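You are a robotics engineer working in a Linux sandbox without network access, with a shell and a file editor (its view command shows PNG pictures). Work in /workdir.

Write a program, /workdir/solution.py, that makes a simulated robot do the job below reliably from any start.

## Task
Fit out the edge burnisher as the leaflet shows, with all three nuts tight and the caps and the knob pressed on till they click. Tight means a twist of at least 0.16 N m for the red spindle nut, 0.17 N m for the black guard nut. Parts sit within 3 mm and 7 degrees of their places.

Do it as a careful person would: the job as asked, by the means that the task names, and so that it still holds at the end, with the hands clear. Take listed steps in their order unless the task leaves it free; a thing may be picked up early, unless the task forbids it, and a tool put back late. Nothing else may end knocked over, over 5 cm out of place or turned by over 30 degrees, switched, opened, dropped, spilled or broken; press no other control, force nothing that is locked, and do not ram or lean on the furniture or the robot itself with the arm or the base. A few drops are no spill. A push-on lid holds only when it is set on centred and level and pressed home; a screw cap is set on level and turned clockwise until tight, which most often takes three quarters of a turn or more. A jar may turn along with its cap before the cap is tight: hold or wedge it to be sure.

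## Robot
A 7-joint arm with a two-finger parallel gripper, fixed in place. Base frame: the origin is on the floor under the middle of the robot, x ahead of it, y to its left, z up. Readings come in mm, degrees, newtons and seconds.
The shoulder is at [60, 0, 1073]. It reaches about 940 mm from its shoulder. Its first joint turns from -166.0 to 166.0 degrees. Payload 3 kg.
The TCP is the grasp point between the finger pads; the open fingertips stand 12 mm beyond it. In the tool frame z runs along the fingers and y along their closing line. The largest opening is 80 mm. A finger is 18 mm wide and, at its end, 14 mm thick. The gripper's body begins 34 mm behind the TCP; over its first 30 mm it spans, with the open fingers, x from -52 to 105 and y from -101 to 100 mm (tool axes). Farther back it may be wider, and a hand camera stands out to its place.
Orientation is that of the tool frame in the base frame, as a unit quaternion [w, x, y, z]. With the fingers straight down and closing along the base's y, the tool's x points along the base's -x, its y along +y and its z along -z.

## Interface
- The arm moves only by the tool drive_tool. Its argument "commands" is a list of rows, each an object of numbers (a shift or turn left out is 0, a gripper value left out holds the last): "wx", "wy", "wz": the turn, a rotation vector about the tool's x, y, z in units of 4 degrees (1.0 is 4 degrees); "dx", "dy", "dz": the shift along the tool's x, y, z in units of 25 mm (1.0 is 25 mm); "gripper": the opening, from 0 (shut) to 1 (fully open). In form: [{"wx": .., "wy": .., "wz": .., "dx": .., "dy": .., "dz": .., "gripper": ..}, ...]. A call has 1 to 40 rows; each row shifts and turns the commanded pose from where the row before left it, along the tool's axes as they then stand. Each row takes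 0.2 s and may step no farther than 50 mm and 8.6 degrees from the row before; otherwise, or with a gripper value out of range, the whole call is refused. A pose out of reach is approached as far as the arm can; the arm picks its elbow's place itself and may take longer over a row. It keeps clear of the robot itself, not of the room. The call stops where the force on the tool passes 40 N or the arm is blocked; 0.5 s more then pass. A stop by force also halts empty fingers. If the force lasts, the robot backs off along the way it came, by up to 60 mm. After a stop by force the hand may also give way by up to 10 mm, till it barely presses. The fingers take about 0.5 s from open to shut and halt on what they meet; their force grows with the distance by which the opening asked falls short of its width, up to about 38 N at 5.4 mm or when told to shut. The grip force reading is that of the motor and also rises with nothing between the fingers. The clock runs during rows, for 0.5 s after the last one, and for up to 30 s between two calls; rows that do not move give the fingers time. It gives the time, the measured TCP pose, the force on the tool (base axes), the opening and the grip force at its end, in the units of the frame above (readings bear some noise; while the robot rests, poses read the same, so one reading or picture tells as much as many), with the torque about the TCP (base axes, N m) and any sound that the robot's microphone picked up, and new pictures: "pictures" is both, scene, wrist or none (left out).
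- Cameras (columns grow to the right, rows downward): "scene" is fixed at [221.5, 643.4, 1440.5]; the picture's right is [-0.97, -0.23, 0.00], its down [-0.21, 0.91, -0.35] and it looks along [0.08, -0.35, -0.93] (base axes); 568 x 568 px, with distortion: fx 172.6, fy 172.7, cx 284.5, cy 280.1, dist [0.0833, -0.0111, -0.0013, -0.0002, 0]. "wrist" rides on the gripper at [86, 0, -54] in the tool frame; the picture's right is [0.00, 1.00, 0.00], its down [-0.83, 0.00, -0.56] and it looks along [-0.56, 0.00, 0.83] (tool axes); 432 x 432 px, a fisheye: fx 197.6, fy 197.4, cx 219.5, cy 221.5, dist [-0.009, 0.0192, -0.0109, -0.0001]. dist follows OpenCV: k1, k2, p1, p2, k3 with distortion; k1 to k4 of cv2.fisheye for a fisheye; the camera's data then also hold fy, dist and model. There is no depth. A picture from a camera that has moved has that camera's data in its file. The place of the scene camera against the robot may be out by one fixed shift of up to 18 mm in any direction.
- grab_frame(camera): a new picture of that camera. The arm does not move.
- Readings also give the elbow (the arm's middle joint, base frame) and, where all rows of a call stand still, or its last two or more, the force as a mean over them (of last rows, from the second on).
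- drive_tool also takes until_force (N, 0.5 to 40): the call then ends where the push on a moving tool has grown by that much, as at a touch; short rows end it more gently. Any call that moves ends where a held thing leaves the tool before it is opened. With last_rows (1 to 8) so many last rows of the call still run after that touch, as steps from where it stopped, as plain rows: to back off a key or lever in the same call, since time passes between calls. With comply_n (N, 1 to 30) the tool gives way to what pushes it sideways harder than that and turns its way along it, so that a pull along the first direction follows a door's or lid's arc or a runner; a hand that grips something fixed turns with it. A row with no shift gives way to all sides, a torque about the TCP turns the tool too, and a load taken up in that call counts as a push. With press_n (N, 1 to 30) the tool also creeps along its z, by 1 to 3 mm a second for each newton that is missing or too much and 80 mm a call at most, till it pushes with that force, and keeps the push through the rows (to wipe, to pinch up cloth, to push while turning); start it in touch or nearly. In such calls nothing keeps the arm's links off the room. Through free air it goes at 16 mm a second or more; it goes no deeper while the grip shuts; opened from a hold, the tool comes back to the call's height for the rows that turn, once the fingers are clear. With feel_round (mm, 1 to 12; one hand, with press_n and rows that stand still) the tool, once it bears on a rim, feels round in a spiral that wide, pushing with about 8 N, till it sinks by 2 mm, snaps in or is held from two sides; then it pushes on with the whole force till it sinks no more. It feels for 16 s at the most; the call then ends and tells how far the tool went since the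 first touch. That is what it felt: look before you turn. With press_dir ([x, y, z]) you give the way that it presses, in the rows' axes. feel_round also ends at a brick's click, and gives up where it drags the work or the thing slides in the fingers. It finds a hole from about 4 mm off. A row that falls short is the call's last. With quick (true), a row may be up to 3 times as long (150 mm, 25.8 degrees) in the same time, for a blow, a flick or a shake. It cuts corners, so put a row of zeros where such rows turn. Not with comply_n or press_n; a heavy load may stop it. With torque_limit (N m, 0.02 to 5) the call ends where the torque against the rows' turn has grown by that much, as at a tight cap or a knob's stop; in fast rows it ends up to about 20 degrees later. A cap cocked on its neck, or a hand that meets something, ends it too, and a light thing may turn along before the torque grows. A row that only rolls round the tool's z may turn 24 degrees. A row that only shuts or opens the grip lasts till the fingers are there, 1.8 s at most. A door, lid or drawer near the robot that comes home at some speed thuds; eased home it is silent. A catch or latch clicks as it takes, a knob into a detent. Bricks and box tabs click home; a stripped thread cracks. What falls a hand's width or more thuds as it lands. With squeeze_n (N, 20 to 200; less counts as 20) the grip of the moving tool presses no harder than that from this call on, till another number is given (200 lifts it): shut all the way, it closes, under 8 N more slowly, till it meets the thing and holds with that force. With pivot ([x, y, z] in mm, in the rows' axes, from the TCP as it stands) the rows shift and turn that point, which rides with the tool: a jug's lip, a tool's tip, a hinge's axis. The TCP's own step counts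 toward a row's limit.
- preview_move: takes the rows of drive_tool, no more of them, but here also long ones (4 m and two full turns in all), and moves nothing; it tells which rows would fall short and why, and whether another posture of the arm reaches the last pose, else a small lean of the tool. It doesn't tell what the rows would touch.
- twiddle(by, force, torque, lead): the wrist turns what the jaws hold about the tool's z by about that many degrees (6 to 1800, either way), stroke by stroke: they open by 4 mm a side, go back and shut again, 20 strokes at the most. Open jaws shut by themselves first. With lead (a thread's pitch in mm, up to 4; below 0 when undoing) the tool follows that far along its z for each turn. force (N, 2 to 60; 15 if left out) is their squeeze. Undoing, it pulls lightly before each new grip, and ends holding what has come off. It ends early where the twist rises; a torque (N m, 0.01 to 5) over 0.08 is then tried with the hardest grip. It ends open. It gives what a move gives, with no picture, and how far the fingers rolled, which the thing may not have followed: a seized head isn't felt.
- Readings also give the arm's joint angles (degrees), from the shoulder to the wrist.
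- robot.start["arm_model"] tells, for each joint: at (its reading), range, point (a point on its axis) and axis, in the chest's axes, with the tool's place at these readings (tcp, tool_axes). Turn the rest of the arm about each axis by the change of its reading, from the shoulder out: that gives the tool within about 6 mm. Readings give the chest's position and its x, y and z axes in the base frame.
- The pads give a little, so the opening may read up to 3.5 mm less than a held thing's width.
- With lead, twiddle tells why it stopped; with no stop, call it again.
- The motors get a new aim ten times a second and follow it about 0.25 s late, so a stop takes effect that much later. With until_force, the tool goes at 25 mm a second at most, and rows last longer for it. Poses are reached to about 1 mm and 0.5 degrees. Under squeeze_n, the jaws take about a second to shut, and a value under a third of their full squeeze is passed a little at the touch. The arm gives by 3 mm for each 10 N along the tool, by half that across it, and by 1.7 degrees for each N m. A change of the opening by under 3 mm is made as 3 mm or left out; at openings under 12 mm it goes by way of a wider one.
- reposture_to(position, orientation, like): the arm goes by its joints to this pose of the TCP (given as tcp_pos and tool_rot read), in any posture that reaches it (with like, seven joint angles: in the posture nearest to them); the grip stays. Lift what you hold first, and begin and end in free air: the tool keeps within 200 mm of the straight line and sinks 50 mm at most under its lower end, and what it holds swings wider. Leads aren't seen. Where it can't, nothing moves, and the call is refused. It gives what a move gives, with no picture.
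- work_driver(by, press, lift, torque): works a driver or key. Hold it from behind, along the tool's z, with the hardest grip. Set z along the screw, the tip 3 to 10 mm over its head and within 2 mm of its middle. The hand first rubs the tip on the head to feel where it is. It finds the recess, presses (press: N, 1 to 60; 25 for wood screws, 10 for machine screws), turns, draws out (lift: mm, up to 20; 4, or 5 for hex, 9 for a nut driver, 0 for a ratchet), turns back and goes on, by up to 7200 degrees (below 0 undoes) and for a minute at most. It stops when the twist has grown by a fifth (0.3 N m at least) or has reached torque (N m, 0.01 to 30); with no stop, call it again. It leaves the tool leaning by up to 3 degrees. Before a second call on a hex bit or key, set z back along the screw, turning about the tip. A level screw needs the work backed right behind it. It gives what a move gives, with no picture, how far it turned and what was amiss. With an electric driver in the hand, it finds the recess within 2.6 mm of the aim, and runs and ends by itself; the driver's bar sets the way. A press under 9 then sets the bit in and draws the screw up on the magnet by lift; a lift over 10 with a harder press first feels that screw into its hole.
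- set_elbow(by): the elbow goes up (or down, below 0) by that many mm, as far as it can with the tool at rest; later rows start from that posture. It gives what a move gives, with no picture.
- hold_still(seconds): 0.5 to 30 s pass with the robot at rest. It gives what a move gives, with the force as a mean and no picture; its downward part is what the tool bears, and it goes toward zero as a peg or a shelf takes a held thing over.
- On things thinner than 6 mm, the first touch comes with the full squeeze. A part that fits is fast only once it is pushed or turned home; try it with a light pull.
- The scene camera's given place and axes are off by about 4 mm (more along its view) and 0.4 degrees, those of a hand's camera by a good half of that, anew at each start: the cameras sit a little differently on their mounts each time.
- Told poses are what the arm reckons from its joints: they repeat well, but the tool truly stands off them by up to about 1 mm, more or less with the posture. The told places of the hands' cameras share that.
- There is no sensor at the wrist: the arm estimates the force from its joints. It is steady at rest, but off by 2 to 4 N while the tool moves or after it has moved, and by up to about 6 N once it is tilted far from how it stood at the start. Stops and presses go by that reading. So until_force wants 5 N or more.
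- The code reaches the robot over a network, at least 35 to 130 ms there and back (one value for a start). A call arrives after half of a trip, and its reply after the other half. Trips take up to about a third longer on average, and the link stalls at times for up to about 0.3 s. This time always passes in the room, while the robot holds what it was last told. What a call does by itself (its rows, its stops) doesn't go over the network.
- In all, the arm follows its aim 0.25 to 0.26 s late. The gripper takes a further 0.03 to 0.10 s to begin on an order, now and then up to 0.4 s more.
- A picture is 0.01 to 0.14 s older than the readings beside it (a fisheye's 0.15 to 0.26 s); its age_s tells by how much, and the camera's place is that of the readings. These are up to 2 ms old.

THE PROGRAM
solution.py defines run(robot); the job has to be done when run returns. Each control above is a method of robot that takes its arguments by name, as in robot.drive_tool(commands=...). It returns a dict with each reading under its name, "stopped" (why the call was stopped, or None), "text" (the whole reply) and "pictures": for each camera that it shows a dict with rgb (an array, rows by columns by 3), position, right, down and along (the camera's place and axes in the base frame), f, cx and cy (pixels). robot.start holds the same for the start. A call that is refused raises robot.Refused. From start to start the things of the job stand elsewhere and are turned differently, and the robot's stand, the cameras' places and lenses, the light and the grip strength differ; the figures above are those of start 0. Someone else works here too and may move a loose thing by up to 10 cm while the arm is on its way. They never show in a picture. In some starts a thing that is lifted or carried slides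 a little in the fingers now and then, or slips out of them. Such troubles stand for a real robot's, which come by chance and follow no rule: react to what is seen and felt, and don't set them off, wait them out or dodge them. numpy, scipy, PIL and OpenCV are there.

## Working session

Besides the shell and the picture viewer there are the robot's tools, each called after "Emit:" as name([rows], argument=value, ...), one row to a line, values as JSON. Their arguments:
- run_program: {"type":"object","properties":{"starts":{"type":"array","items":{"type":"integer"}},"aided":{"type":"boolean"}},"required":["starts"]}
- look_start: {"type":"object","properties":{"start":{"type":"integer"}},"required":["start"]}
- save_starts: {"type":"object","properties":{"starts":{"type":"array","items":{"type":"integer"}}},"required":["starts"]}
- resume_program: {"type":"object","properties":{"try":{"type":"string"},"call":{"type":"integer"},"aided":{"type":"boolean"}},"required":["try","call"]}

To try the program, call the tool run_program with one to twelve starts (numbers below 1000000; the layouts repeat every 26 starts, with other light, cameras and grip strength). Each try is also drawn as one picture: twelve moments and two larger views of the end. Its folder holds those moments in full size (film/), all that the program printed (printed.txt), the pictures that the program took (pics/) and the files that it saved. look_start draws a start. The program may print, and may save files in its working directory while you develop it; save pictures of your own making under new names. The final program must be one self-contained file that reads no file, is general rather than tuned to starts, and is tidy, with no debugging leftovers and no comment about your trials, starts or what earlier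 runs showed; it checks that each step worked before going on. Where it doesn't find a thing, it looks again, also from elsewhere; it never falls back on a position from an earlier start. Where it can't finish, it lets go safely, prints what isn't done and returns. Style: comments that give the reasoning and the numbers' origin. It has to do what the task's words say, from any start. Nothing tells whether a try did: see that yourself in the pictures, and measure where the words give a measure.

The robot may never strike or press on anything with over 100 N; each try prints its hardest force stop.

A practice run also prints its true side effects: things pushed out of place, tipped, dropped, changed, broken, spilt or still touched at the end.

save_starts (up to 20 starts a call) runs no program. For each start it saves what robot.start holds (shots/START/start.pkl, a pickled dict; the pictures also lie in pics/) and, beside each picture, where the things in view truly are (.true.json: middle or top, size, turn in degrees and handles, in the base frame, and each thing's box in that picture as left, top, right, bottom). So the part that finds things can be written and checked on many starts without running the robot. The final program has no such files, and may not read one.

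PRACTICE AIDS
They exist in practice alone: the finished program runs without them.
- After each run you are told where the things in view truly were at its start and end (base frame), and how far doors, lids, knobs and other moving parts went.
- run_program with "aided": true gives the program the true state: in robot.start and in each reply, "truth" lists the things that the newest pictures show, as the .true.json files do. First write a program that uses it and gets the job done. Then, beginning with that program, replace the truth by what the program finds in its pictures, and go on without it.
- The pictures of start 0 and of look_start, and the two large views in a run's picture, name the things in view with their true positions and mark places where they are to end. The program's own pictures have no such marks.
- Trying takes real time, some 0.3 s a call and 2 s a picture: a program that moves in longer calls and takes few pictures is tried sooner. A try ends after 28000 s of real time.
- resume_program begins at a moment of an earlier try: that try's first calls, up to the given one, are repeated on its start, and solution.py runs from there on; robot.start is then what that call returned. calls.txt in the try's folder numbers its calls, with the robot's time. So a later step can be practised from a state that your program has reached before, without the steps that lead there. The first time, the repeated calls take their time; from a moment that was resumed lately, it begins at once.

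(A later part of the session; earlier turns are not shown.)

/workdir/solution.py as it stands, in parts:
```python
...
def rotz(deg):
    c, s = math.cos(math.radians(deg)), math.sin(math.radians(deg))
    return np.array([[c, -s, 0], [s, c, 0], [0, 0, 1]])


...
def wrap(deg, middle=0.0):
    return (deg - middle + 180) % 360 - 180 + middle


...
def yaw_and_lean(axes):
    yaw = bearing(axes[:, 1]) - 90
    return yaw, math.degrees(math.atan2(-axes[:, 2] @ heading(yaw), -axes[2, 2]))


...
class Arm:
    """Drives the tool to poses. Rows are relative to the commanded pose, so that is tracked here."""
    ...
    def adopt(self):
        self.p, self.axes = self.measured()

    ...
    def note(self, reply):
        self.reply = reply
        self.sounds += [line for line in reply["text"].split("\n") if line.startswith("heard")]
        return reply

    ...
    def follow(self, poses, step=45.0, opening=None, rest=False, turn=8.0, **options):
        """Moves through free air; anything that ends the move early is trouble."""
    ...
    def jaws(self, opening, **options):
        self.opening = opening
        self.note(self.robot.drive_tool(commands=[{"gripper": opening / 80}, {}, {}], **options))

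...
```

Emit:
run_program(starts=[0,2,9,11], aided=true)

```text
start 0: the program ran to its end; ended at 0 s after 1 calls; force stops 0; side effects: none; picture: runs/021_start0/film.png
truly, at the start (base frame, mm): steel drive collar middle [521.0, 209.0, 745.0], turned -31.0 degrees; white felt wheel middle [315.0, 477.0, 748.0], turned 31.0 degrees; brass wheel spacer middle [150.0, 783.0, 745.0], turned -28.0 degrees; dark wide-groove wheel middle [400.0, 409.0, 751.0], turned 95.0 degrees; pale three-groove wheel middle [213.0, 500.0, 751.0], turned -117.0 degrees; black top flange middle [380.0, 313.0, 744.0], turned 64.0 degrees; grey dust pan middle [442.0, 687.0, 757.0], turned -47.0 degrees; yellow guard middle [776.0, 376.0, 786.0], turned -41.0 degrees; steel guide axle middle [867.0, 169.0, 773.0], turned -64.0 degrees; white guide spool middle [634.0, 589.0, 756.0], turned -153.0 degrees; steel guide axle middle [642.0, 18.0, 773.0], turned -50.0 degrees; white guide spool middle [595.0, 252.0, 756.0], turned -173.0 degrees; brass wax socket middle [708.0, 20.0, 758.0], turned 76.0 degrees; orange wax stick middle [672.0, 188.0, 766.0], turned 105.0 degrees; red spindle nut middle [300.0, 573.0, 747.0], turned 13.0 degrees; black guard nut middle [864.0, 77.0, 747.0], turned -113.0 degrees
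truly, at the end (base frame, mm): steel drive collar middle [521.0, 209.0, 745.0], turned -31.0 degrees; white felt wheel middle [315.0, 477.0, 748.0], turned 31.0 degrees; brass wheel spacer middle [150.0, 783.0, 745.0], turned -28.0 degrees; dark wide-groove wheel middle [400.0, 409.0, 751.0], turned 95.0 degrees; pale three-groove wheel middle [213.0, 500.0, 751.0], turned -117.0 degrees; black top flange middle [380.0, 313.0, 744.0], turned 64.0 degrees; grey dust pan middle [442.0, 687.0, 757.0], turned -47.0 degrees; yellow guard middle [776.0, 376.0, 786.0], turned -41.0 degrees; steel guide axle middle [867.0, 169.0, 773.0], turned -64.0 degrees; white guide spool middle [634.0, 589.0, 756.0], turned -153.0 degrees; steel guide axle middle [642.0, 18.0, 773.0], turned -50.0 degrees; white guide spool middle [595.0, 252.0, 756.0], turned -173.0 degrees; brass wax socket middle [708.0, 20.0, 758.0], turned 76.0 degrees; orange wax stick middle [672.0, 188.0, 766.0], turned 105.0 degrees; red spindle nut middle [300.0, 573.0, 747.0], turned 13.0 degrees; black guard nut middle [864.0, 77.0, 747.0], turned -113.0 degrees
Traceback (most recent call last):
  File "solution.py", line 1255, in run
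    try: JOB.run()
         ~~~~~~~^^
  File "solution.py", line 1204, in run
    self.survey(self.find_burnisher())
                ~~~~~~~~~~~~~~~~~~~^^
  File "solution.py", line 847, in find_burnisher
    self.travel(at_height(guess.p - 30 * heading(out), 1050), hand_axes(out))
    ~~~~~~~~~~~^^^^^^^^^^^^^^^^^^^^^^^^^^^^^^^^^^^^^^^^^^^^^^^^^^^^^^^^^^^^^^
  File "solution.py", line 829, in travel
    raise Trouble("there is no free way")
<run_path>.Trouble: there is no free way

start 2: the program ran to its end; ended at 1775 s after 845 calls; force stops 0; side effects: none; picture: runs/021_start2/film.png
truly, at the start (base frame, mm): steel drive collar middle [345.0, -49.0, 745.0], turned -72.0 degrees; white felt wheel middle [379.0, 338.0, 748.0], turned 145.0 degrees; brass wheel spacer middle [380.0, 28.0, 745.0], turned 26.0 degrees; dark wide-groove wheel middle [340.0, 452.0, 751.0], turned 45.0 degrees; pale three-groove wheel middle [365.0, 582.0, 751.0], turned 147.0 degrees; black top flange middle [613.0, 277.0, 744.0], turned 82.0 degrees; grey dust pan middle [498.0, 423.0, 757.0], turned 153.0 degrees; yellow guard middle [609.0, -162.0, 786.0], turned 52.0 degrees; steel guide axle middle [680.0, 52.0, 773.0], turned -15.0 degrees; white guide spool middle [482.0, -456.0, 756.0], turned 6.0 degrees; steel guide axle middle [304.0, 96.0, 773.0], turned -74.0 degrees; white guide spool middle [540.0, -382.0, 756.0], turned 11.0 degrees; brass wax socket middle [329.0, 169.0, 758.0], turned -31.0 degrees; orange wax stick middle [292.0, -326.0, 766.0], turned 13.0 degrees; red spindle nut middle [385.0, 127.0, 747.0], turned -43.0 degrees; blue axle cap middle [396.0, -102.0, 746.0], turned -82.0 degrees
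truly, at the end (base frame, mm): white felt wheel middle [503.0, 100.0, 818.0], turned 109.0 degrees; dark wide-groove wheel middle [503.0, 100.0, 847.0], turned 4.0 degrees; pale three-groove wheel middle [503.0, 101.0, 869.0], turned 97.0 degrees; black top flange middle [503.0, 100.0, 884.0], turned 139.0 degrees; grey dust pan middle [456.0, 99.0, 765.0], turned -90.0 degrees; yellow guard middle [553.0, 100.0, 846.0], turned -90.0 degrees; white guide spool middle [456.0, 175.0, 824.0], turned 85.0 degrees; white guide spool middle [456.0, 25.0, 824.0], turned 91.0 degrees; brass wax socket middle [499.0, 224.0, 798.0], turned -23.0 degrees; orange wax stick middle [499.0, 223.0, 810.0], turned 93.0 degrees; red spindle nut middle [503.0, 100.0, 897.0], turned -148.0 degrees; blue axle cap middle [456.0, 175.0, 847.0], turned -23.0 degrees; black guard nut middle [553.0, 168.0, 811.0], turned 65.0 degrees; blue axle cap middle [456.0, 25.0, 847.0], turned -82.0 degrees; black guard nut middle [553.0, 32.0, 811.0], turned 83.0 degrees; grey speed knob middle [500.0, -24.0, 809.0], turned 122.0 degrees

start 9: the program ran to its end; ended at 74 s after 51 calls; force stops 0; side effects: none; picture: runs/021_start9/film.png
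truly, at the start (base frame, mm): steel drive collar middle [394.0, 513.0, 745.0], turned -89.0 degrees; white felt wheel middle [159.0, 605.0, 748.0], turned 149.0 degrees; brass wheel spacer middle [303.0, 368.0, 745.0], turned -59.0 degrees; dark wide-groove wheel middle [313.0, 466.0, 751.0], turned -38.0 degrees; pale three-groove wheel middle [209.0, 433.0, 751.0], turned -38.0 degrees; black top flange middle [216.0, 519.0, 744.0], turned -93.0 degrees; grey dust pan middle [553.0, 573.0, 757.0], turned 112.0 degrees; yellow guard middle [939.0, 93.0, 786.0], turned 49.0 degrees; steel guide axle middle [490.0, 282.0, 773.0], turned 158.0 degrees; white guide spool middle [857.0, -28.0, 756.0], turned -89.0 degrees; steel guide axle middle [809.0, 61.0, 773.0], turned -2.0 degrees; white guide spool middle [770.0, 354.0, 756.0], turned 121.0 degrees; brass wax socket middle [618.0, 114.0, 758.0], turned 72.0 degrees; orange wax stick middle [838.0, 92.0, 766.0], turned 8.0 degrees; red spindle nut middle [359.0, 610.0, 747.0], turned -9.0 degrees; black guard nut middle [799.0, 245.0, 747.0], turned 161.0 degrees
truly, at the end (base frame, mm): steel drive collar middle [394.0, 513.0, 745.0], turned -89.0 degrees; white felt wheel middle [159.0, 605.0, 748.0], turned 149.0 degrees; brass wheel spacer middle [303.0, 368.0, 745.0], turned -59.0 degrees; dark wide-groove wheel middle [313.0, 466.0, 751.0], turned -38.0 degrees; pale three-groove wheel middle [209.0, 433.0, 751.0], turned -38.0 degrees; black top flange middle [216.0, 519.0, 744.0], turned -93.0 degrees; grey dust pan middle [553.0, 573.0, 757.0], turned 112.0 degrees; yellow guard middle [939.0, 93.0, 786.0], turned 49.0 degrees; steel guide axle middle [490.0, 282.0, 773.0], turned 158.0 degrees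; white guide spool middle [857.0, -28.0, 756.0], turned -89.0 degrees; steel guide axle middle [809.0, 61.0, 773.0], turned -2.0 degrees; white guide spool middle [770.0, 354.0, 756.0], turned 121.0 degrees; brass wax socket middle [618.0, 114.0, 758.0], turned 72.0 degrees; orange wax stick middle [838.0, 92.0, 766.0], turned 8.0 degrees; red spindle nut middle [359.0, 610.0, 747.0], turned -9.0 degrees; blue axle cap middle [542.0, 213.0, 746.0], turned 165.0 degrees
Traceback (most recent call last):
  File "solution.py", line 1255, in run
    try: JOB.run()
         ~~~~~~~^^
  File "solution.py", line 1206, in run
    self.make_room(STEPS)
    ~~~~~~~~~~~~~~^^^^^^^
  File "solution.py", line 1166, in make_room
    self.move_aside(part, self.way(step))
    ~~~~~~~~~~~~~~~^^^^^^^^^^^^^^^^^^^^^^
  File "solution.py", line 942, in move_aside
    raise Trouble(f"the hand cannot get at the {part.kind.name}")
<run_path>.Trouble: the hand cannot get at the guard nut

start 11: the program ran to its end; ended at 0 s after 1 calls; force stops 0; side effects: none; picture: runs/021_start11/film.png
truly, at the start (base frame, mm): steel drive collar middle [361.0, 367.0, 745.0], turned -8.0 degrees; white felt wheel middle [152.0, 605.0, 748.0], turned 73.0 degrees; brass wheel spacer middle [303.0, 402.0, 745.0], turned 87.0 degrees; dark wide-groove wheel middle [452.0, 686.0, 751.0], turned 174.0 degrees; pale three-groove wheel middle [111.0, 792.0, 751.0], turned -112.0 degrees; black top flange middle [561.0, 541.0, 744.0], turned 45.0 degrees; grey dust pan middle [315.0, 615.0, 757.0], turned 156.0 degrees; yellow guard middle [510.0, 211.0, 786.0], turned -49.0 degrees; steel guide axle middle [616.0, 41.0, 773.0], turned -110.0 degrees; white guide spool middle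 [435.0, 315.0, 756.0], turned 165.0 degrees; steel guide axle middle [619.0, 221.0, 773.0], turned -53.0 degrees; white guide spool middle [693.0, 389.0, 756.0], turned -155.0 degrees; brass wax socket middle [745.0, 168.0, 758.0], turned -175.0 degrees; orange wax stick middle [805.0, 112.0, 766.0], turned -122.0 degrees; red spindle nut middle [218.0, 557.0, 747.0], turned -59.0 degrees; blue axle cap middle [461.0, 157.0, 746.0], turned 178.0 degrees
truly, at the end (base frame, mm): steel drive collar middle [361.0, 367.0, 745.0], turned -8.0 degrees; white felt wheel middle [152.0, 605.0, 748.0], turned 73.0 degrees; brass wheel spacer middle [303.0, 402.0, 745.0], turned 87.0 degrees; dark wide-groove wheel middle [452.0, 686.0, 751.0], turned 174.0 degrees; pale three-groove wheel middle [111.0, 792.0, 751.0], turned -112.0 degrees; black top flange middle [561.0, 541.0, 744.0], turned 45.0 degrees; grey dust pan middle [315.0, 615.0, 757.0], turned 156.0 degrees; yellow guard middle [510.0, 211.0, 786.0], turned -49.0 degrees; steel guide axle middle [616.0, 41.0, 773.0], turned -110.0 degrees; white guide spool middle [435.0, 315.0, 756.0], turned 165.0 degrees; steel guide axle middle [619.0, 221.0, 773.0], turned -53.0 degrees; white guide spool middle [693.0, 389.0, 756.0], turned -155.0 degrees; brass wax socket middle [745.0, 168.0, 758.0], turned -175.0 degrees; orange wax stick middle [805.0, 112.0, 766.0], turned -122.0 degrees; red spindle nut middle [218.0, 557.0, 747.0], turned -59.0 degrees; blue axle cap middle [461.0, 157.0, 746.0], turned 178.0 degrees
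Traceback (most recent call last):
  File "solution.py", line 1255, in run
    try: JOB.run()
         ~~~~~~~^^
  File "solution.py", line 1204, in run
    self.survey(self.find_burnisher())
                ~~~~~~~~~~~~~~~~~~~^^
  File "solution.py", line 847, in find_burnisher
    self.travel(at_height(guess.p - 30 * heading(out), 1050), hand_axes(out))
    ~~~~~~~~~~~^^^^^^^^^^^^^^^^^^^^^^^^^^^^^^^^^^^^^^^^^^^^^^^^^^^^^^^^^^^^^^
  File "solution.py", line 829, in travel
    raise Trouble("there is no free way")
<run_path>.Trouble: there is no free way
```

```bash
cd /workdir; cut -c1-230 runs/021_start2/log.txt | head -150
```

```text
82 c53  found 21 mount [3.11 1.78 -2.62 0.07 -0.05 -0.25]
109 c58 p000 look spacer share 0.72 colour 0.63 moved [0.38 0.3 0 0 0 0] ERR [-0.3 0.4 -0.2]
119 c63 p001 grip 0.46 z 740.42 w 22.10 lean 0 score 5.56 18.50 ERR [-0.1 -0.5 0.2]
121 c65 p002 held 0.78 [0.54 0.45 -13.05 -259.67 0 0.07] moved [0.22 0.44 0.23 0 0 -0.05] ERR [0.1 -0.2 0.1]
131 c70 p003 check 0.58 moved [-0.15 0.41 -0.2 0 0.01 -0.1] w 22.10 ERR [-0.1 1.1 0.4]
137 c73  == dust pan
150 c78 p004 look spindle nut share 0.80 colour 0.40 moved [0.12 -0.52 0 0 0 0] ERR [-0.7 -0.2 0.6]
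160 c83 p005 grip 0.45 z 740.17 w 28.90 lean 0 score 9.22 18.50 ERR [-0.6 -0.2 -0.2]
161 c85 p006 held 0.63 [0.54 0.52 -14.8 -260.01 -0.02 0] moved [0.12 0.52 0.23 0 -0.02 -0.01] ERR [-0.2 -0.7 0.8]
168 c88 p007 check 0.59 moved [0.12 0.07 0.12 0 0 0.07] w 28.90 ERR [-0.3 1 0.5]
178 c94 p008 look dust pan share 0.71 colour 0.36 moved [-0.33 0.09 0 -0.07 0 0] ERR [-0.2 0.9 0]
187 c99 p009 grip 0.62 z 739.46 w 23.50 lean 0 score 18.50 18.50 ERR [0 0.2 -0.5]
188 c101 p010 held 0.57 [-41.2 0.5 -23.78 90.48 0.04 -0.22] moved [0.05 0.5 0.26 0.48 0.04 -0.22] ERR [0.2 0.4 -0.4]
192 c104 p011 check 0.58 moved [0.14 -0.2 0.11 0.13 0.04 -0.2] w 23.50 ERR [-0.1 0.7 0.1]
208 c112 p012 look dust pan share 0.62 colour 0.16 moved [0.7 -1 0 -0.01 0 0] ERR [0.4 -0.1 0]
217 c117 p013 grip 0.57 z 739.87 w 23.50 lean 12 score 14.45 9.95 ERR [0.3 -0.1 -0.1]
218 c119 p014 held 0.25 [42.15 0.14 -26.65 269.95 -0.01 0.12] moved [0.13 0.07 0.15 -0.05 -0.01 0.15] ERR [-0.4 -0.4 -0]
232 c124 p015 check 0.23 moved [-0.03 0.32 -0.03 -0.21 -0.04 -0.04] w 23.50 ERR [-0.1 0.4 -0]
232 c124 p016 deck 0.00 [0 0 0] 0.00
245 c132  slid False [0.53 -61.85 -50.73] F [-1.8 0.5 -0.3]
253 c136  pushed True 24.96
255 c138  == drive collar
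260 c141 p017 look drive collar share 0.81 colour 0.96 moved [0.03 -0.05 0 0 0 0] ERR [0.1 0.2 -0.2]
270 c146 p018 grip 0.73 z 740.62 w 35.10 lean 12 score 14.94 18.50 ERR [0.1 0.5 0.4]
272 c148 p019 held 0.63 [0.8 0.74 -14.58 -99.93 -0.02 -0.42] moved [-0.07 0.73 0.09 0 -0.02 -0.2] ERR [-0.1 0.6 0.5]
277 c151 p020 check 0.59 moved [0.13 -0.03 0.18 0 0.01 -0.12] w 35.10 ERR [-0.4 -0.1 0.1]
277 c151 p021 deck 0.53 [-0.46 0.04 0.01] 0.04
278 c152  aim [-0.05 0.11 111.5]
283 c153  down False [0.65 -0.99 70] F [-0.3 0.1 -0.5]
286 c156 p022 height -1.51 0.37 ERR [0.1 -0.3 -1.7]
286 c156  == felt wheel
291 c159 p023 look felt wheel share 1.00 colour 0.42 moved [-0.05 -0.31 0 0 0 0] ERR [-0.7 0.4 -0.1]
300 c164 p024 grip 0.72 z 740.60 w 54.50 lean 0 score 18.32 17.72 ERR [0.1 0.4 0.5]
302 c166 p025 held 0.59 [0.24 0.67 -13.23 -180.15 0.03 0.05] moved [0.14 0.67 -0.02 0 0.03 -0.03] ERR [-0.4 0 0.2]
307 c169 p026 check 0.57 moved [0.04 0.21 -0.1 0 -0.01 -0.05] w 54.50 ERR [-0.7 0.5 0.6]
307 c169 p027 deck 0.50 [-0.47 -0.47 0.31] 0.02
315 c176  aim [-0.28 0.52 110.77]
318 c177  down True [-0.28 0.82 87.87] F [-1.5 -0.1 1.9]
321 c180 p028 height 0.25 0.66 ERR [-0 0.5 0.2]
321 c180  == spacer
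329 c185 p029 look spacer share 0.71 colour 0.39 moved [-0.32 0.03 0 0 0 0] ERR [0.3 0.7 -0.2]
339 c190 p030 grip 0.68 z 740.55 w 22.10 lean 0 score 18.50 16.32 ERR [0.2 1 0.4]
340 c192 p031 held 0.62 [-0.29 0.6 -12.95 -99.98 -0.01 -0.27] moved [0.1 0.6 0.1 0 -0.01 -0.03] ERR [0.2 0.7 0.6]
346 c195 p032 check 0.63 moved [0.02 0.12 0.08 0 0.01 -0.1] w 22.10 ERR [-0.2 0.6 0]
346 c195 p033 deck 0.60 [-0.24 -0.13 -0.16] 0.02
350 c199  aim [-0.05 0.19 111.12]
355 c200  down False [0.35 -0.21 71.62] F [0 0.5 0.6]
358 c203 p034 height -0.64 0.66 ERR [0 0.5 -0.8]
358 c203  == dark wheel
366 c208 p035 look dark wheel share 0.57 colour 1.20 moved [-0.28 -0.33 0 0 0 0] ERR [-0.7 0.2 0]
376 c213 p036 grip 0.58 z 740.29 w 52.90 lean 0 score 18.50 17.72 ERR [0.3 0.3 0.3]
377 c215 p037 held 0.60 [0.25 0.6 -13.39 -190.13 -0.02 -0.22] moved [0.09 0.59 0.12 0 -0.02 -0.21] ERR [-0 0 -0.1]
383 c218 p038 check 0.58 moved [0.25 0.1 -0.07 0 0.06 0.15] w 52.90 ERR [-0.5 0.9 0.3]
383 c218 p039 deck 0.52 [-0.11 -0.2 0.19] 0.00
384 c219  aim [0.04 -0.1 110.82]
389 c220  down False [-0.06 -0.1 70.82] F [-0.2 1 0.9]
392 c223 p040 height -0.67 0.57 ERR [-0.3 -0.1 -0.7]
392 c223  == pale wheel
398 c226 p041 look pale wheel share 0.91 colour 0.46 moved [-0.22 -0.48 0 0 0 0] ERR [-0.2 -0.1 -0.1]
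407 c231 p042 grip 0.60 z 739.33 w 45.60 lean 0 score 18.50 17.72 ERR [-0.3 -0.2 -0.8]
409 c233 p043 held 0.53 [0.51 0.3 -12.4 -199.94 -0.06 -0.29] moved [0.4 0.3 0.88 0 -0.06 -0.1] ERR [-0.1 -0.1 -0.1]
415 c236 p044 check 0.57 moved [-0.02 0.36 -0.02 0 -0 -0.2] w 45.60 ERR [-0.1 0.9 -0.3]
415 c236 p045 deck 0.50 [-0.41 -0.21 0.12] -0.00
424 c243  aim [0.44 0.04 111.38]
427 c244  down True [0.24 0.34 86.78] F [1 0.2 -0.2]
430 c247 p046 height -0.76 0.51 ERR [-0.1 -0.4 -0.9]
430 c247  == top flange
436 c250 p047 look top flange share 0.77 colour 0.33 moved [-0.05 -0.1 0 0 0 0] ERR [-0.7 0.2 0.4]
445 c255 p048 grip 0.68 z 740.55 w 30.80 lean 0 score 17.24 7.33 ERR [-0.7 -0.9 -0]
446 c257 p049 held 0.62 [0.29 0.19 -13.14 -89.99 0.03 0.08] moved [0.17 0.2 0.1 0 0.03 0.08] ERR [0.2 -0.2 0.5]
451 c260 p050 check 0.54 moved [0.15 0.12 0.18 0 0.02 -0.05] w 30.80 ERR [-0.2 -0.4 0.9]
451 c260 p051 deck 0.50 [-0.24 0.11 0.09] -0.03
456 c264  aim [-0.22 0.05 111.26]
460 c265  down True [-0.52 0.05 88.16] F [-0.4 -0.4 0.3]
462 c268 p052 height -0.81 0.66 ERR [-0 0.8 -0.4]
462 c268  == spindle nut
468 c271 p053 look spindle nut share 0.79 colour 0.36 moved [0.14 0.08 0 0 0 0] ERR [-0.1 -0.3 0.6]
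477 c276 p054 grip 0.60 z 740.76 w 28.90 lean 0 score 18.50 17.78 ERR [-0.1 0.7 0.4]
478 c278 p055 held 0.65 [-0.07 0.29 -14.42 -170.34 -0.01 0.08] moved [0.03 0.29 -0.07 0 -0.01 0.08] ERR [-0.4 0.6 0.3]
484 c281 p056 check 0.57 moved [-0.09 0.14 -0.19 0 0 0.04] w 28.90 ERR [-0.2 0.5 0.3]
484 c281 p057 deck 0.48 [-0.11 -0.22 0.13] -0.00
488 c285  aim [-0.05 0.12 110.35]
491 c286  down True [-0.05 0.02 97.85] F [0.7 0.3 2.1]
497 c292  TEXT tcp_pos: [503.1, 99.8, 911.5] | contact_force: [0.1, 0.5, 0.0] | mean force: [0.06, 0.54, -0.12] | wrist_torque: [-0.13, 0.08, 0.06] | gripper_width: 45.4 | grasp_force: 0.0 | fingers rolled: 720.0 | strokes: 6
548 c292  twiddle 911.50 None ['time: 548.4'] ['fingers rolled']
548 c293  TEXT tcp_pos: [503.2, 100.1, 908.4] | contact_force: [-1.9, -0.5, -0.5] | mean force: [-2.03, -0.46, -0.43] | wrist_torque: [-0.06, -0.14, 0.01] | gripper_width: 45.4 | grasp_force: 0.0 | fingers rolled: 720.0 | strokes:
600 c293  twiddle 908.40 None ['time: 600.1'] ['fingers rolled']
600 c294  TEXT tcp_pos: [502.7, 99.3, 905.7] | contact_force: [-0.6, -0.4, -1.3] | mean force: [-0.58, -0.28, -1.3] | wrist_torque: [-0.09, -0.12, -0.04] | gripper_width: 45.1 | grasp_force: 0.0 | fingers rolled: 720.0 | strokes: 
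653 c294  twiddle 905.70 None ['time: 653.0'] ['fingers rolled']
653 c295  STOPPED twiddle the twist at the wrist rose to the torque asked for
653 c295  TEXT tcp_pos: [502.5, 99.3, 905.7] | contact_force: [-1.3, 0.3, -1.3] | mean force: [-1.19, 0.32, -1.39] | wrist_torque: [-0.08, -0.06, -0.09] | gripper_width: 44.8 | grasp_force: 0.1 | fingers rolled: 2.0 | strokes: 2 |
666 c295  twiddle 905.70 the twist at the wrist rose to the torque asked for ['time: 665.5'] ['fingers rolled']
666 c297 p058 height 0.85 0.56 ERR [-0.1 0.8 0.5]
666 c297  == guard
672 c300 p059 look guard share 0.84 colour 1.58 moved [-0.45 -0.07 0 -0.03 0 0] ERR [-0.8 -0.5 0]
679 c305 p060 grip 0.75 z 740.94 w 54.00 lean 0 score 18.50 18.50 ERR [-0.8 -0.4 0.9]
681 c307 p061 held 0.71 [6.29 0.54 -78.86 -90.12 -0.3 -0.53] moved [-0.48 0.54 -0.14 -0.12 -0.3 -0.17] ERR [-1 -0.8 0.6]
688 c310 p062 check 0.56 moved [-0.12 0.08 0.09 0.02 0.17 -0.14] w 54.00 ERR [0.1 0.1 0.2]
688 c310 p063 deck 0.46 [-0.23 0.33 -0.07] 0.06
694 c315  aim [0.01 0.03 21.35]
697 c316  down True [0.05 -0.37 1.15] F [0 -0.5 -1.9]
700 c319 p064 height 0.27 0.41 ERR [-0.1 0.3 0.3]
700 c319  == guard nut
706 c322 p065 look guard nut share 0.84 colour 0.40 moved [0.44 0.08 0 0 0 0]
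715 c327 p066 grip 0.63 z 740.04 w 24.00 lean 25 score 18.50 18.50
717 c329 p067 held 0.46 [0.85 0.49 -18.02 -89.91 -0.03 -0.07] moved [0.06 0.49 0.03 0 -0.03 0]
723 c332 p068 check 0.55 moved [0.02 0.15 0.02 0 -0.01 -0.02] w 24.00
723 c332 p069 deck 0.37 [0.23 0.37 0.16] -0.03
729 c337  aim [-0.02 0.03 21.51]
731 c338  down True [0.18 0.18 10.02] F [-1.4 0.6 0.5]
734 c340  stroke 110 [-14.99 30]
1111 c488  twists [0 -0.01 0 0.04 -0.01 0.03 0.01 0.04 0.04 -0.01 -0.02 -0.01 0.01 0.03 -0.01 0.02 -0.02 0.02 -0.03 -0.09 0.09 0.02 0.07 0.2 0.18 0.13 0.18 0.28 0.2 0.14 0.22 0.03 0.05 0.23 0.12 0.07] []
1112 c490 p070 height 0.34 0.55
1112 c490  == guard nut
1117 c493 p071 look guard nut share 0.78 colour 0.20 moved [0.51 0.29 0 0 0 0] ERR [0.5 0.1 0.5]
1126 c498 p072 grip 0.58 z 740.68 w 23.50 lean 25 score 14.94 18.50 ERR [0.4 -0.7 0.2]
1127 c500 p073 held 0.46 [0.28 0.56 -17.04 -69.94 -0.02 0.1] moved [-0.11 0.56 -0.02 0 -0.02 -0.03] ERR [-0.5 0.3 0.8]
1136 c505 p074 check 0.39 moved [0.05 -0.11 0.05 0 0.01 -0.02] w 23.50 ERR [-0.2 0.3 0.9]
1136 c505 p075 deck 0.25 [0.28 0.07 0.04] 0.06
1138 c507  aim [-0.06 0.14 20.91]
1140 c508  down True [-0.16 0.14 17.21] F [0 2.6 0.8]
1140 c509  STOPPED drive_tool stopped in row 10: it sank and bears again, or is held from two sides; the commanded pose is now the measured one
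1140 c509  TEXT tcp_pos: [552.7, 167.6, 827.9] | contact_force: [1.3, 2.3, -0.3] | mean force: [-0.74, 0.73, 6.33] | wrist_torque: [-0.19, 0.05, 0.11] | gripper_width: 23.5 | grasp_force: 35.2 | the tool went since the first touch
1143 c509  felt [0.32 -0.92 10.81] 
1144 c510  down False [0.32 -0.92 10.81] F [-0.2 1.7 2.5]
1146 c512  stroke 110 [-234.99 30]
1424 c623  twists [-0.09 -0.04 0.05 -0.01 0.06 -0.07 -0.13 -0.02 -0.01 0.02 -0.01 -0.06 -0.02 -0.04 -0.04 -0.02 -0.02 0 -0.04 0.29 0.2 0.26 0.15 0.13 0.16 0.22 0.25] []
1425 c625 p076 height 1.26 0.54
1425 c625  == guide axle
1430 c628 p077 look guide axle share 0.54 colour 0.64 moved [1.67 0.41 0 0 0 0] ERR [1.7 0.7 0]
1440 c633 p078 grip 0.43 z 739.62 w 7.30 lean 45 score 17.34 18.50 ERR [1.6 -0.3 -0.4]
1441 c635 p079 held 0.30 [-0.13 0.18 -52.88 -110.12 -0.08 -0.06] moved [-0.01 0.09 -0 0 -0.08 -0.03] ERR [1.5 0.3 -0.9]
1448 c638 p080 check 0.31 moved [-0.16 -0.35 -0.04 0 -0 -0.19] w 7.30 ERR [0.5 -0.8 -0.1]
1448 c638 p081 deck 0.47 [0.35 -0.01 0.01] -0.06
1456 c645  aim [0.08 -0.14 2.51]
1460 c646  down False [0.95 0.93 -18.69] F [1.4 -1.7 0.6]
1462 c649 p082 height 8.52 0.51 ERR [-0.1 -0 8.5]
1462 c649  == guide axle
1468 c652 p083 look guide axle share 0.37 colour 0.16 moved [0.03 -0.14 0 0 0 0] ERR [-0.8 0.4 0]
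1476 c657 p084 grip 0.35 z 739.74 w 7.80 lean 12 score 18.50 17.92 ERR [-0.6 -0.3 -0.3]
1477 c659 p085 held 0.48 [0.33 0.65 -52.2 -110.14 -0.29 -0.12] moved [0.13 0.69 0.06 0 -0.29 -0] ERR [-0.1 0.8 -0.3]
1483 c662 p086 check 0.46 moved [0.07 0.23 0.07 0 -0.08 0.02] w 7.80 ERR [-1.1 0.5 0.1]
1483 c662 p087 deck 0.29 [0.84 -0.26 0.08] 0.01
1491 c669  aim [-0.32 -0.52 2.93]
1494 c670  down False [-0.52 -0.12 -19.07] F [-0.8 1.3 -0.6]
1497 c673 p088 height -1.37 0.41 ERR [-0.5 0.6 -1.4]
1497 c673  == guide spool
1508 c678 p089 look guide spool share 0.92 colour 0.76 moved [0.18 0.48 0 0 0 0] ERR [-0.6 -0.1 -0.1]
1518 c683 p090 grip 0.74 z 740.10 w 24.60 lean 0 score 18.50 16.15 ERR [-0.6 0.1 -0]
1519 c685 p091 held 0.62 [-0.31 0.66 -26.11 -99.86 -0.09 0.09] moved [0.31 0.68 0.29 0 -0.09 -0.03] ERR [-0.5 0.7 0.4]
```

```bash
cd /workdir; cut -c1-200 runs/021_start2/log.txt | tail -n +151 | grep -v ' held \| look \| check \| deck \| grip '; cut -c1-200 runs/021_start9/log.txt | head -3
```

```text
1528 c691  aim [0.19 0.14 50.25]
1533 c692  down False [0.49 -0.24 8.15] F [0.6 1.4 0]
1536 c695 p094 height 0.11 0.55 ERR [-0.5 0.3 0]
1536 c695  == guide spool
1569 c714  aim [-0.02 0.21 50.06]
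1574 c715  down False [-0.02 0.21 8.86] F [-1.4 -1.1 2.7]
1577 c718 p100 height 0.37 0.58 ERR [-0.5 0.4 0.3]
1577 c718  == axle cap
1609 c738  aim [-0.05 -0.28 49.87]
1611 c739  down True [0.55 0.42 42.87] F [-1.6 0.5 2.8]
1611 c740  heard: snap
1614 c740  press 20 [0.62 0.64 41.67] ['heard: snap'] F [-3.6 1.3 20.4]
1618 c744 p106 height 2.25 0.66 ERR [60.4 127.7 102.9]
1618 c744  == axle cap
1646 c760  aim [0.13 0.17 49.85]
1648 c761  down True [-0.07 0.47 42.75] F [-1 0 0.1]
1648 c762  heard: snap
1650 c762  press 20 [-0.12 1.18 41.55] ['heard: snap'] F [-4.7 -1.3 20.8]
1655 c766 p112 height 0.91 0.69 ERR [-0.6 0.7 0.5]
1655 c766  == speed knob
1684 c786  aim [-0.16 -0.1 13.28]
1686 c787  down False [0.3 0.77 1.58] F [2.4 -2.1 1.1]
1686 c788  heard: snap
1689 c788  press 20 [0.38 1.09 0.08] ['heard: snap'] F [-5.3 -1.7 22.2]
1693 c792 p118 height -0.90 0.12
1693 c792  == wax socket
1722 c812  aim [-0.12 0.19 3.5]
1725 c813  down False [0.05 -0.39 -19.91] F [0.5 1.3 0]
1728 c816 p124 height -0.50 0.38 ERR [-0.5 0.5 -0.5]
1728 c816  == wax stick
1767 c840  aim [0.03 0.08 19.17]
1771 c841  down False [0.43 -0.32 -16.03] F [-0.2 0 2.8]
1773 c844 p130 height -1.80 0.35 ERR [0.2 1.6 -2]
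74 c51  found 21 mount [-1.41 1.05 -1.45 0.04 -0.38 0.08]
74 c51  Traceback (most recent call last):
  File "solution.py", line 1255, in run
```

View /workdir/runs/021_start2/film.png

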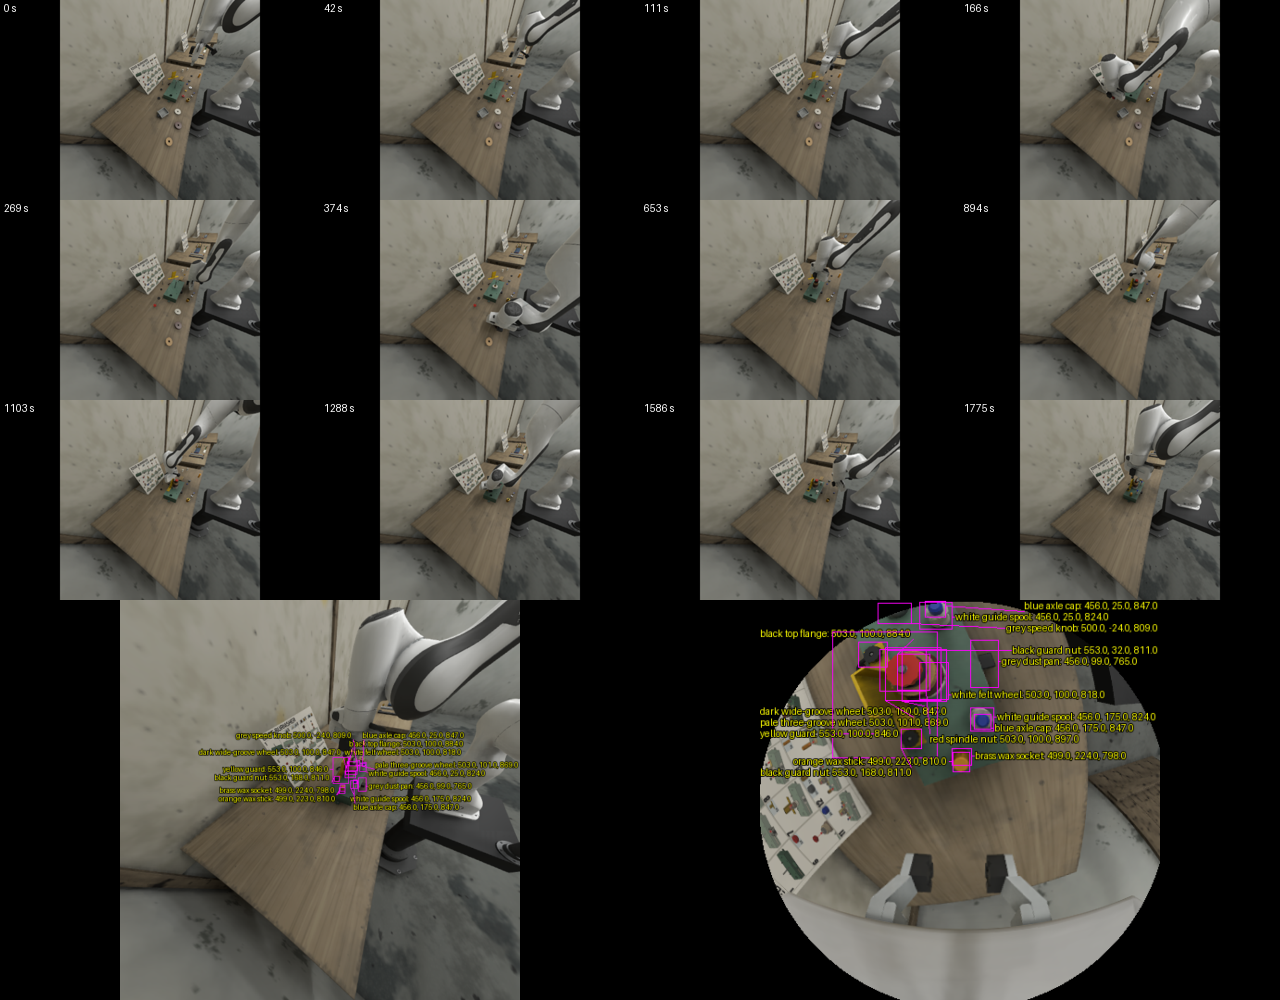

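```bash
cd /workdir; sed -n '405,416p' runs/021_start2/calls.txt | cut -c1-200; grep -l torque_limit runs/01*/solution.py; cat > src/t_exp.py <<'E'

def run(robot):
    arm = Arm(robot); p, axes = arm.p, arm.axes; out = []
    print(arm.width, yaw_and_lean(axes), p)
    for i, lim in enumerate([.1, .15, .2, .25, .15, .2, .25, .3, .3, .3, .35, .35, .4, .45, .5, .6, .7, .9, 1.2]):
        arm.jaws(0, squeeze_n=200); m0 = arm.reply['wrist_torque'][2]
        rows = arm.rows([(p, rotz(-110) @ axes)], turn=5)
        r = arm.note(robot.drive_tool(commands=[x[0] for x in rows], torque_limit=lim)); arm.adopt()
        m1 = r['wrist_torque'][2]; went = wrap(yaw_and_lean(axes)[0] - yaw_and_lean(arm.axes)[0]); g = r['grasp_force']
        arm.jaws(33); m2 = arm.reply['wrist_torque'][2]
        print(lim, 'went', round(went), 'M', m0, m1, m2, 'twist', round(m1 - m2, 2), 'grip', g, (r['stopped'] or '')[:60], arm.sounds, (arm.p - p).round(1))
        arm.follow([(p, axes)])
E
cat src/[a-s]_*.py src/t_exp.py > solution.py
```

```text
405 901.1 s drive_tool
406 904.7 s drive_tool
407 906.3 s drive_tool
408 909.7 s drive_tool
409 911.3 s drive_tool
410 914.9 s drive_tool
411 916.6 s drive_tool
412 920.0 s drive_tool
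413 921.6 s drive_tool
414 925.2 s drive_tool
415 927.1 s drive_tool
416 930.5 s drive_tool
runs/010_start0/solution.py
```

Emit:
resume_program(try="021_start2", call=412, aided=true)

```text
start 2: the program ran to its end; ended at 1075 s after 76 calls; force stops 0; side effects: none; picture: runs/022_start2/film.png
truly, at the start (base frame, mm): steel drive collar middle [345.0, -49.0, 745.0], turned -72.0 degrees; white felt wheel middle [379.0, 338.0, 748.0], turned 145.0 degrees; brass wheel spacer middle [380.0, 28.0, 745.0], turned 26.0 degrees; dark wide-groove wheel middle [340.0, 452.0, 751.0], turned 45.0 degrees; pale three-groove wheel middle [365.0, 582.0, 751.0], turned 147.0 degrees; black top flange middle [613.0, 277.0, 744.0], turned 82.0 degrees; grey dust pan middle [498.0, 423.0, 757.0], turned 153.0 degrees; yellow guard middle [609.0, -162.0, 786.0], turned 52.0 degrees; steel guide axle middle [680.0, 52.0, 773.0], turned -15.0 degrees; white guide spool middle [482.0, -456.0, 756.0], turned 6.0 degrees; steel guide axle middle [304.0, 96.0, 773.0], turned -74.0 degrees; white guide spool middle [540.0, -382.0, 756.0], turned 11.0 degrees; brass wax socket middle [329.0, 169.0, 758.0], turned -31.0 degrees; orange wax stick middle [292.0, -326.0, 766.0], turned 13.0 degrees; red spindle nut middle [385.0, 127.0, 747.0], turned -43.0 degrees; blue axle cap middle [396.0, -102.0, 746.0], turned -82.0 degrees
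truly, at the end (base frame, mm): white felt wheel middle [503.0, 100.0, 818.0], turned 109.0 degrees; dark wide-groove wheel middle [503.0, 100.0, 847.0], turned 4.0 degrees; pale three-groove wheel middle [503.0, 101.0, 869.0], turned 97.0 degrees; black top flange middle [503.0, 100.0, 884.0], turned 139.0 degrees; grey dust pan middle [456.0, 99.0, 765.0], turned -90.0 degrees; yellow guard middle [553.0, 100.0, 846.0], turned -90.0 degrees; steel guide axle middle [680.0, 52.0, 773.0], turned -15.0 degrees; white guide spool middle [482.0, -456.0, 756.0], turned 6.0 degrees; steel guide axle middle [304.0, 96.0, 773.0], turned -74.0 degrees; white guide spool middle [540.0, -382.0, 756.0], turned 11.0 degrees; brass wax socket middle [329.0, 169.0, 758.0], turned -31.0 degrees; orange wax stick middle [292.0, -326.0, 766.0], turned 13.0 degrees; red spindle nut middle [503.0, 100.0, 897.0], turned -148.0 degrees; blue axle cap middle [396.0, -102.0, 746.0], turned -82.0 degrees; black guard nut middle [651.0, 146.0, 747.0], turned -7.0 degrees; blue axle cap middle [289.0, 23.0, 746.0], turned 18.0 degrees
32.9 (-14.827352286470244, 30.183045162430275) [554.8  34.  822.1]
0.1 went 110 M -0.01 -0.11 -0.12 twist 0.01 grip 35.0  [] [-2.6 -2.8 -0.3]
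0.15 went 79 M -0.03 0.08 -0.07 twist 0.15 grip 35.0 stopped in row 17: the torque grew by the amount asked; the  [] [-1.9 -4.9 -0.2]
0.2 went 107 M 0.06 -0.03 0.01 twist -0.04 grip 35.1 stopped in row 23: the torque grew by the amount asked; the  [] [-2.5 -2.9 -0.3]
0.25 went 23 M 0.09 -0.33 -0.05 twist -0.28 grip 35.2 stopped in row 6: the torque grew by the amount asked; the c [] [ 0.1 -3.7 -0.3]
0.15 went 0 M 0.0 -0.07 -0.02 twist -0.05 grip 34.9 stopped in row 2: the torque grew by the amount asked; the c [] [ 0.  -2.3 -0.4]
0.2 went 1 M -0.05 -0.18 -0.12 twist -0.06 grip 35.3 stopped in row 2: the torque grew by the amount asked; the c [] [-0.8 -2.1 -0.4]
0.25 went 0 M -0.07 -0.11 -0.13 twist 0.02 grip 35.6 stopped in row 2: the torque grew by the amount asked; the c [] [-0.6 -2.  -0.1]
0.3 went 0 M -0.2 0.09 0.02 twist 0.07 grip 34.7 stopped in row 2: the torque grew by the amount asked; the c [] [-0.5 -2.4 -0.4]
0.3 went 1 M -0.05 -0.18 -0.14 twist -0.04 grip 34.5 stopped in row 2: the torque grew by the amount asked; the c [] [-0.6 -2.3 -0.4]
0.3 went 0 M -0.18 -0.04 0.09 twist -0.13 grip 34.3 stopped in row 2: the torque grew by the amount asked; the c [] [-0.9 -2.4  0.4]
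0.35 went 1 M 0.06 -0.17 -0.03 twist -0.14 grip 35.5 stopped in row 2: the torque grew by the amount asked; the c [] [-0.6 -2.2  0.3]
0.35 went 7 M 0.18 0.04 0.14 twist -0.1 grip 35.6 stopped in row 3: the torque grew by the amount asked; the c [] [ 0.2 -2.8  0.2]
0.4 went 34 M 0.17 -0.08 0.03 twist -0.11 grip 35.3 stopped in row 8: the torque grew by the amount asked; the c [] [ 0.2 -4.6  0.2]
0.45 went 4 M 0.01 0.08 0.0 twist 0.08 grip 34.8 stopped in row 3: the torque grew by the amount asked; the c [] [ 1.1 -2.9  0. ]
0.5 went 96 M -0.14 0.05 0.0 twist 0.05 grip 35.4 stopped in row 22: the torque grew by the amount asked; the  [] [-1.5 -1.6 -0.5]
0.6 went 109 M 0.19 0.27 0.0 twist 0.27 grip 35.0  [] [-1.  -0.3 -0.7]
0.7 went 110 M -0.14 0.24 -0.1 twist 0.34 grip 35.0  [] [0.5 1.  1.3]
0.9 went 110 M -0.07 0.26 -0.06 twist 0.32 grip 35.5  [] [-1.4 -1.2 -1. ]
1.2 went 110 M 0.01 0.26 0.03 twist 0.23 grip 34.8  [] [-0.6  0.   0.5]
```

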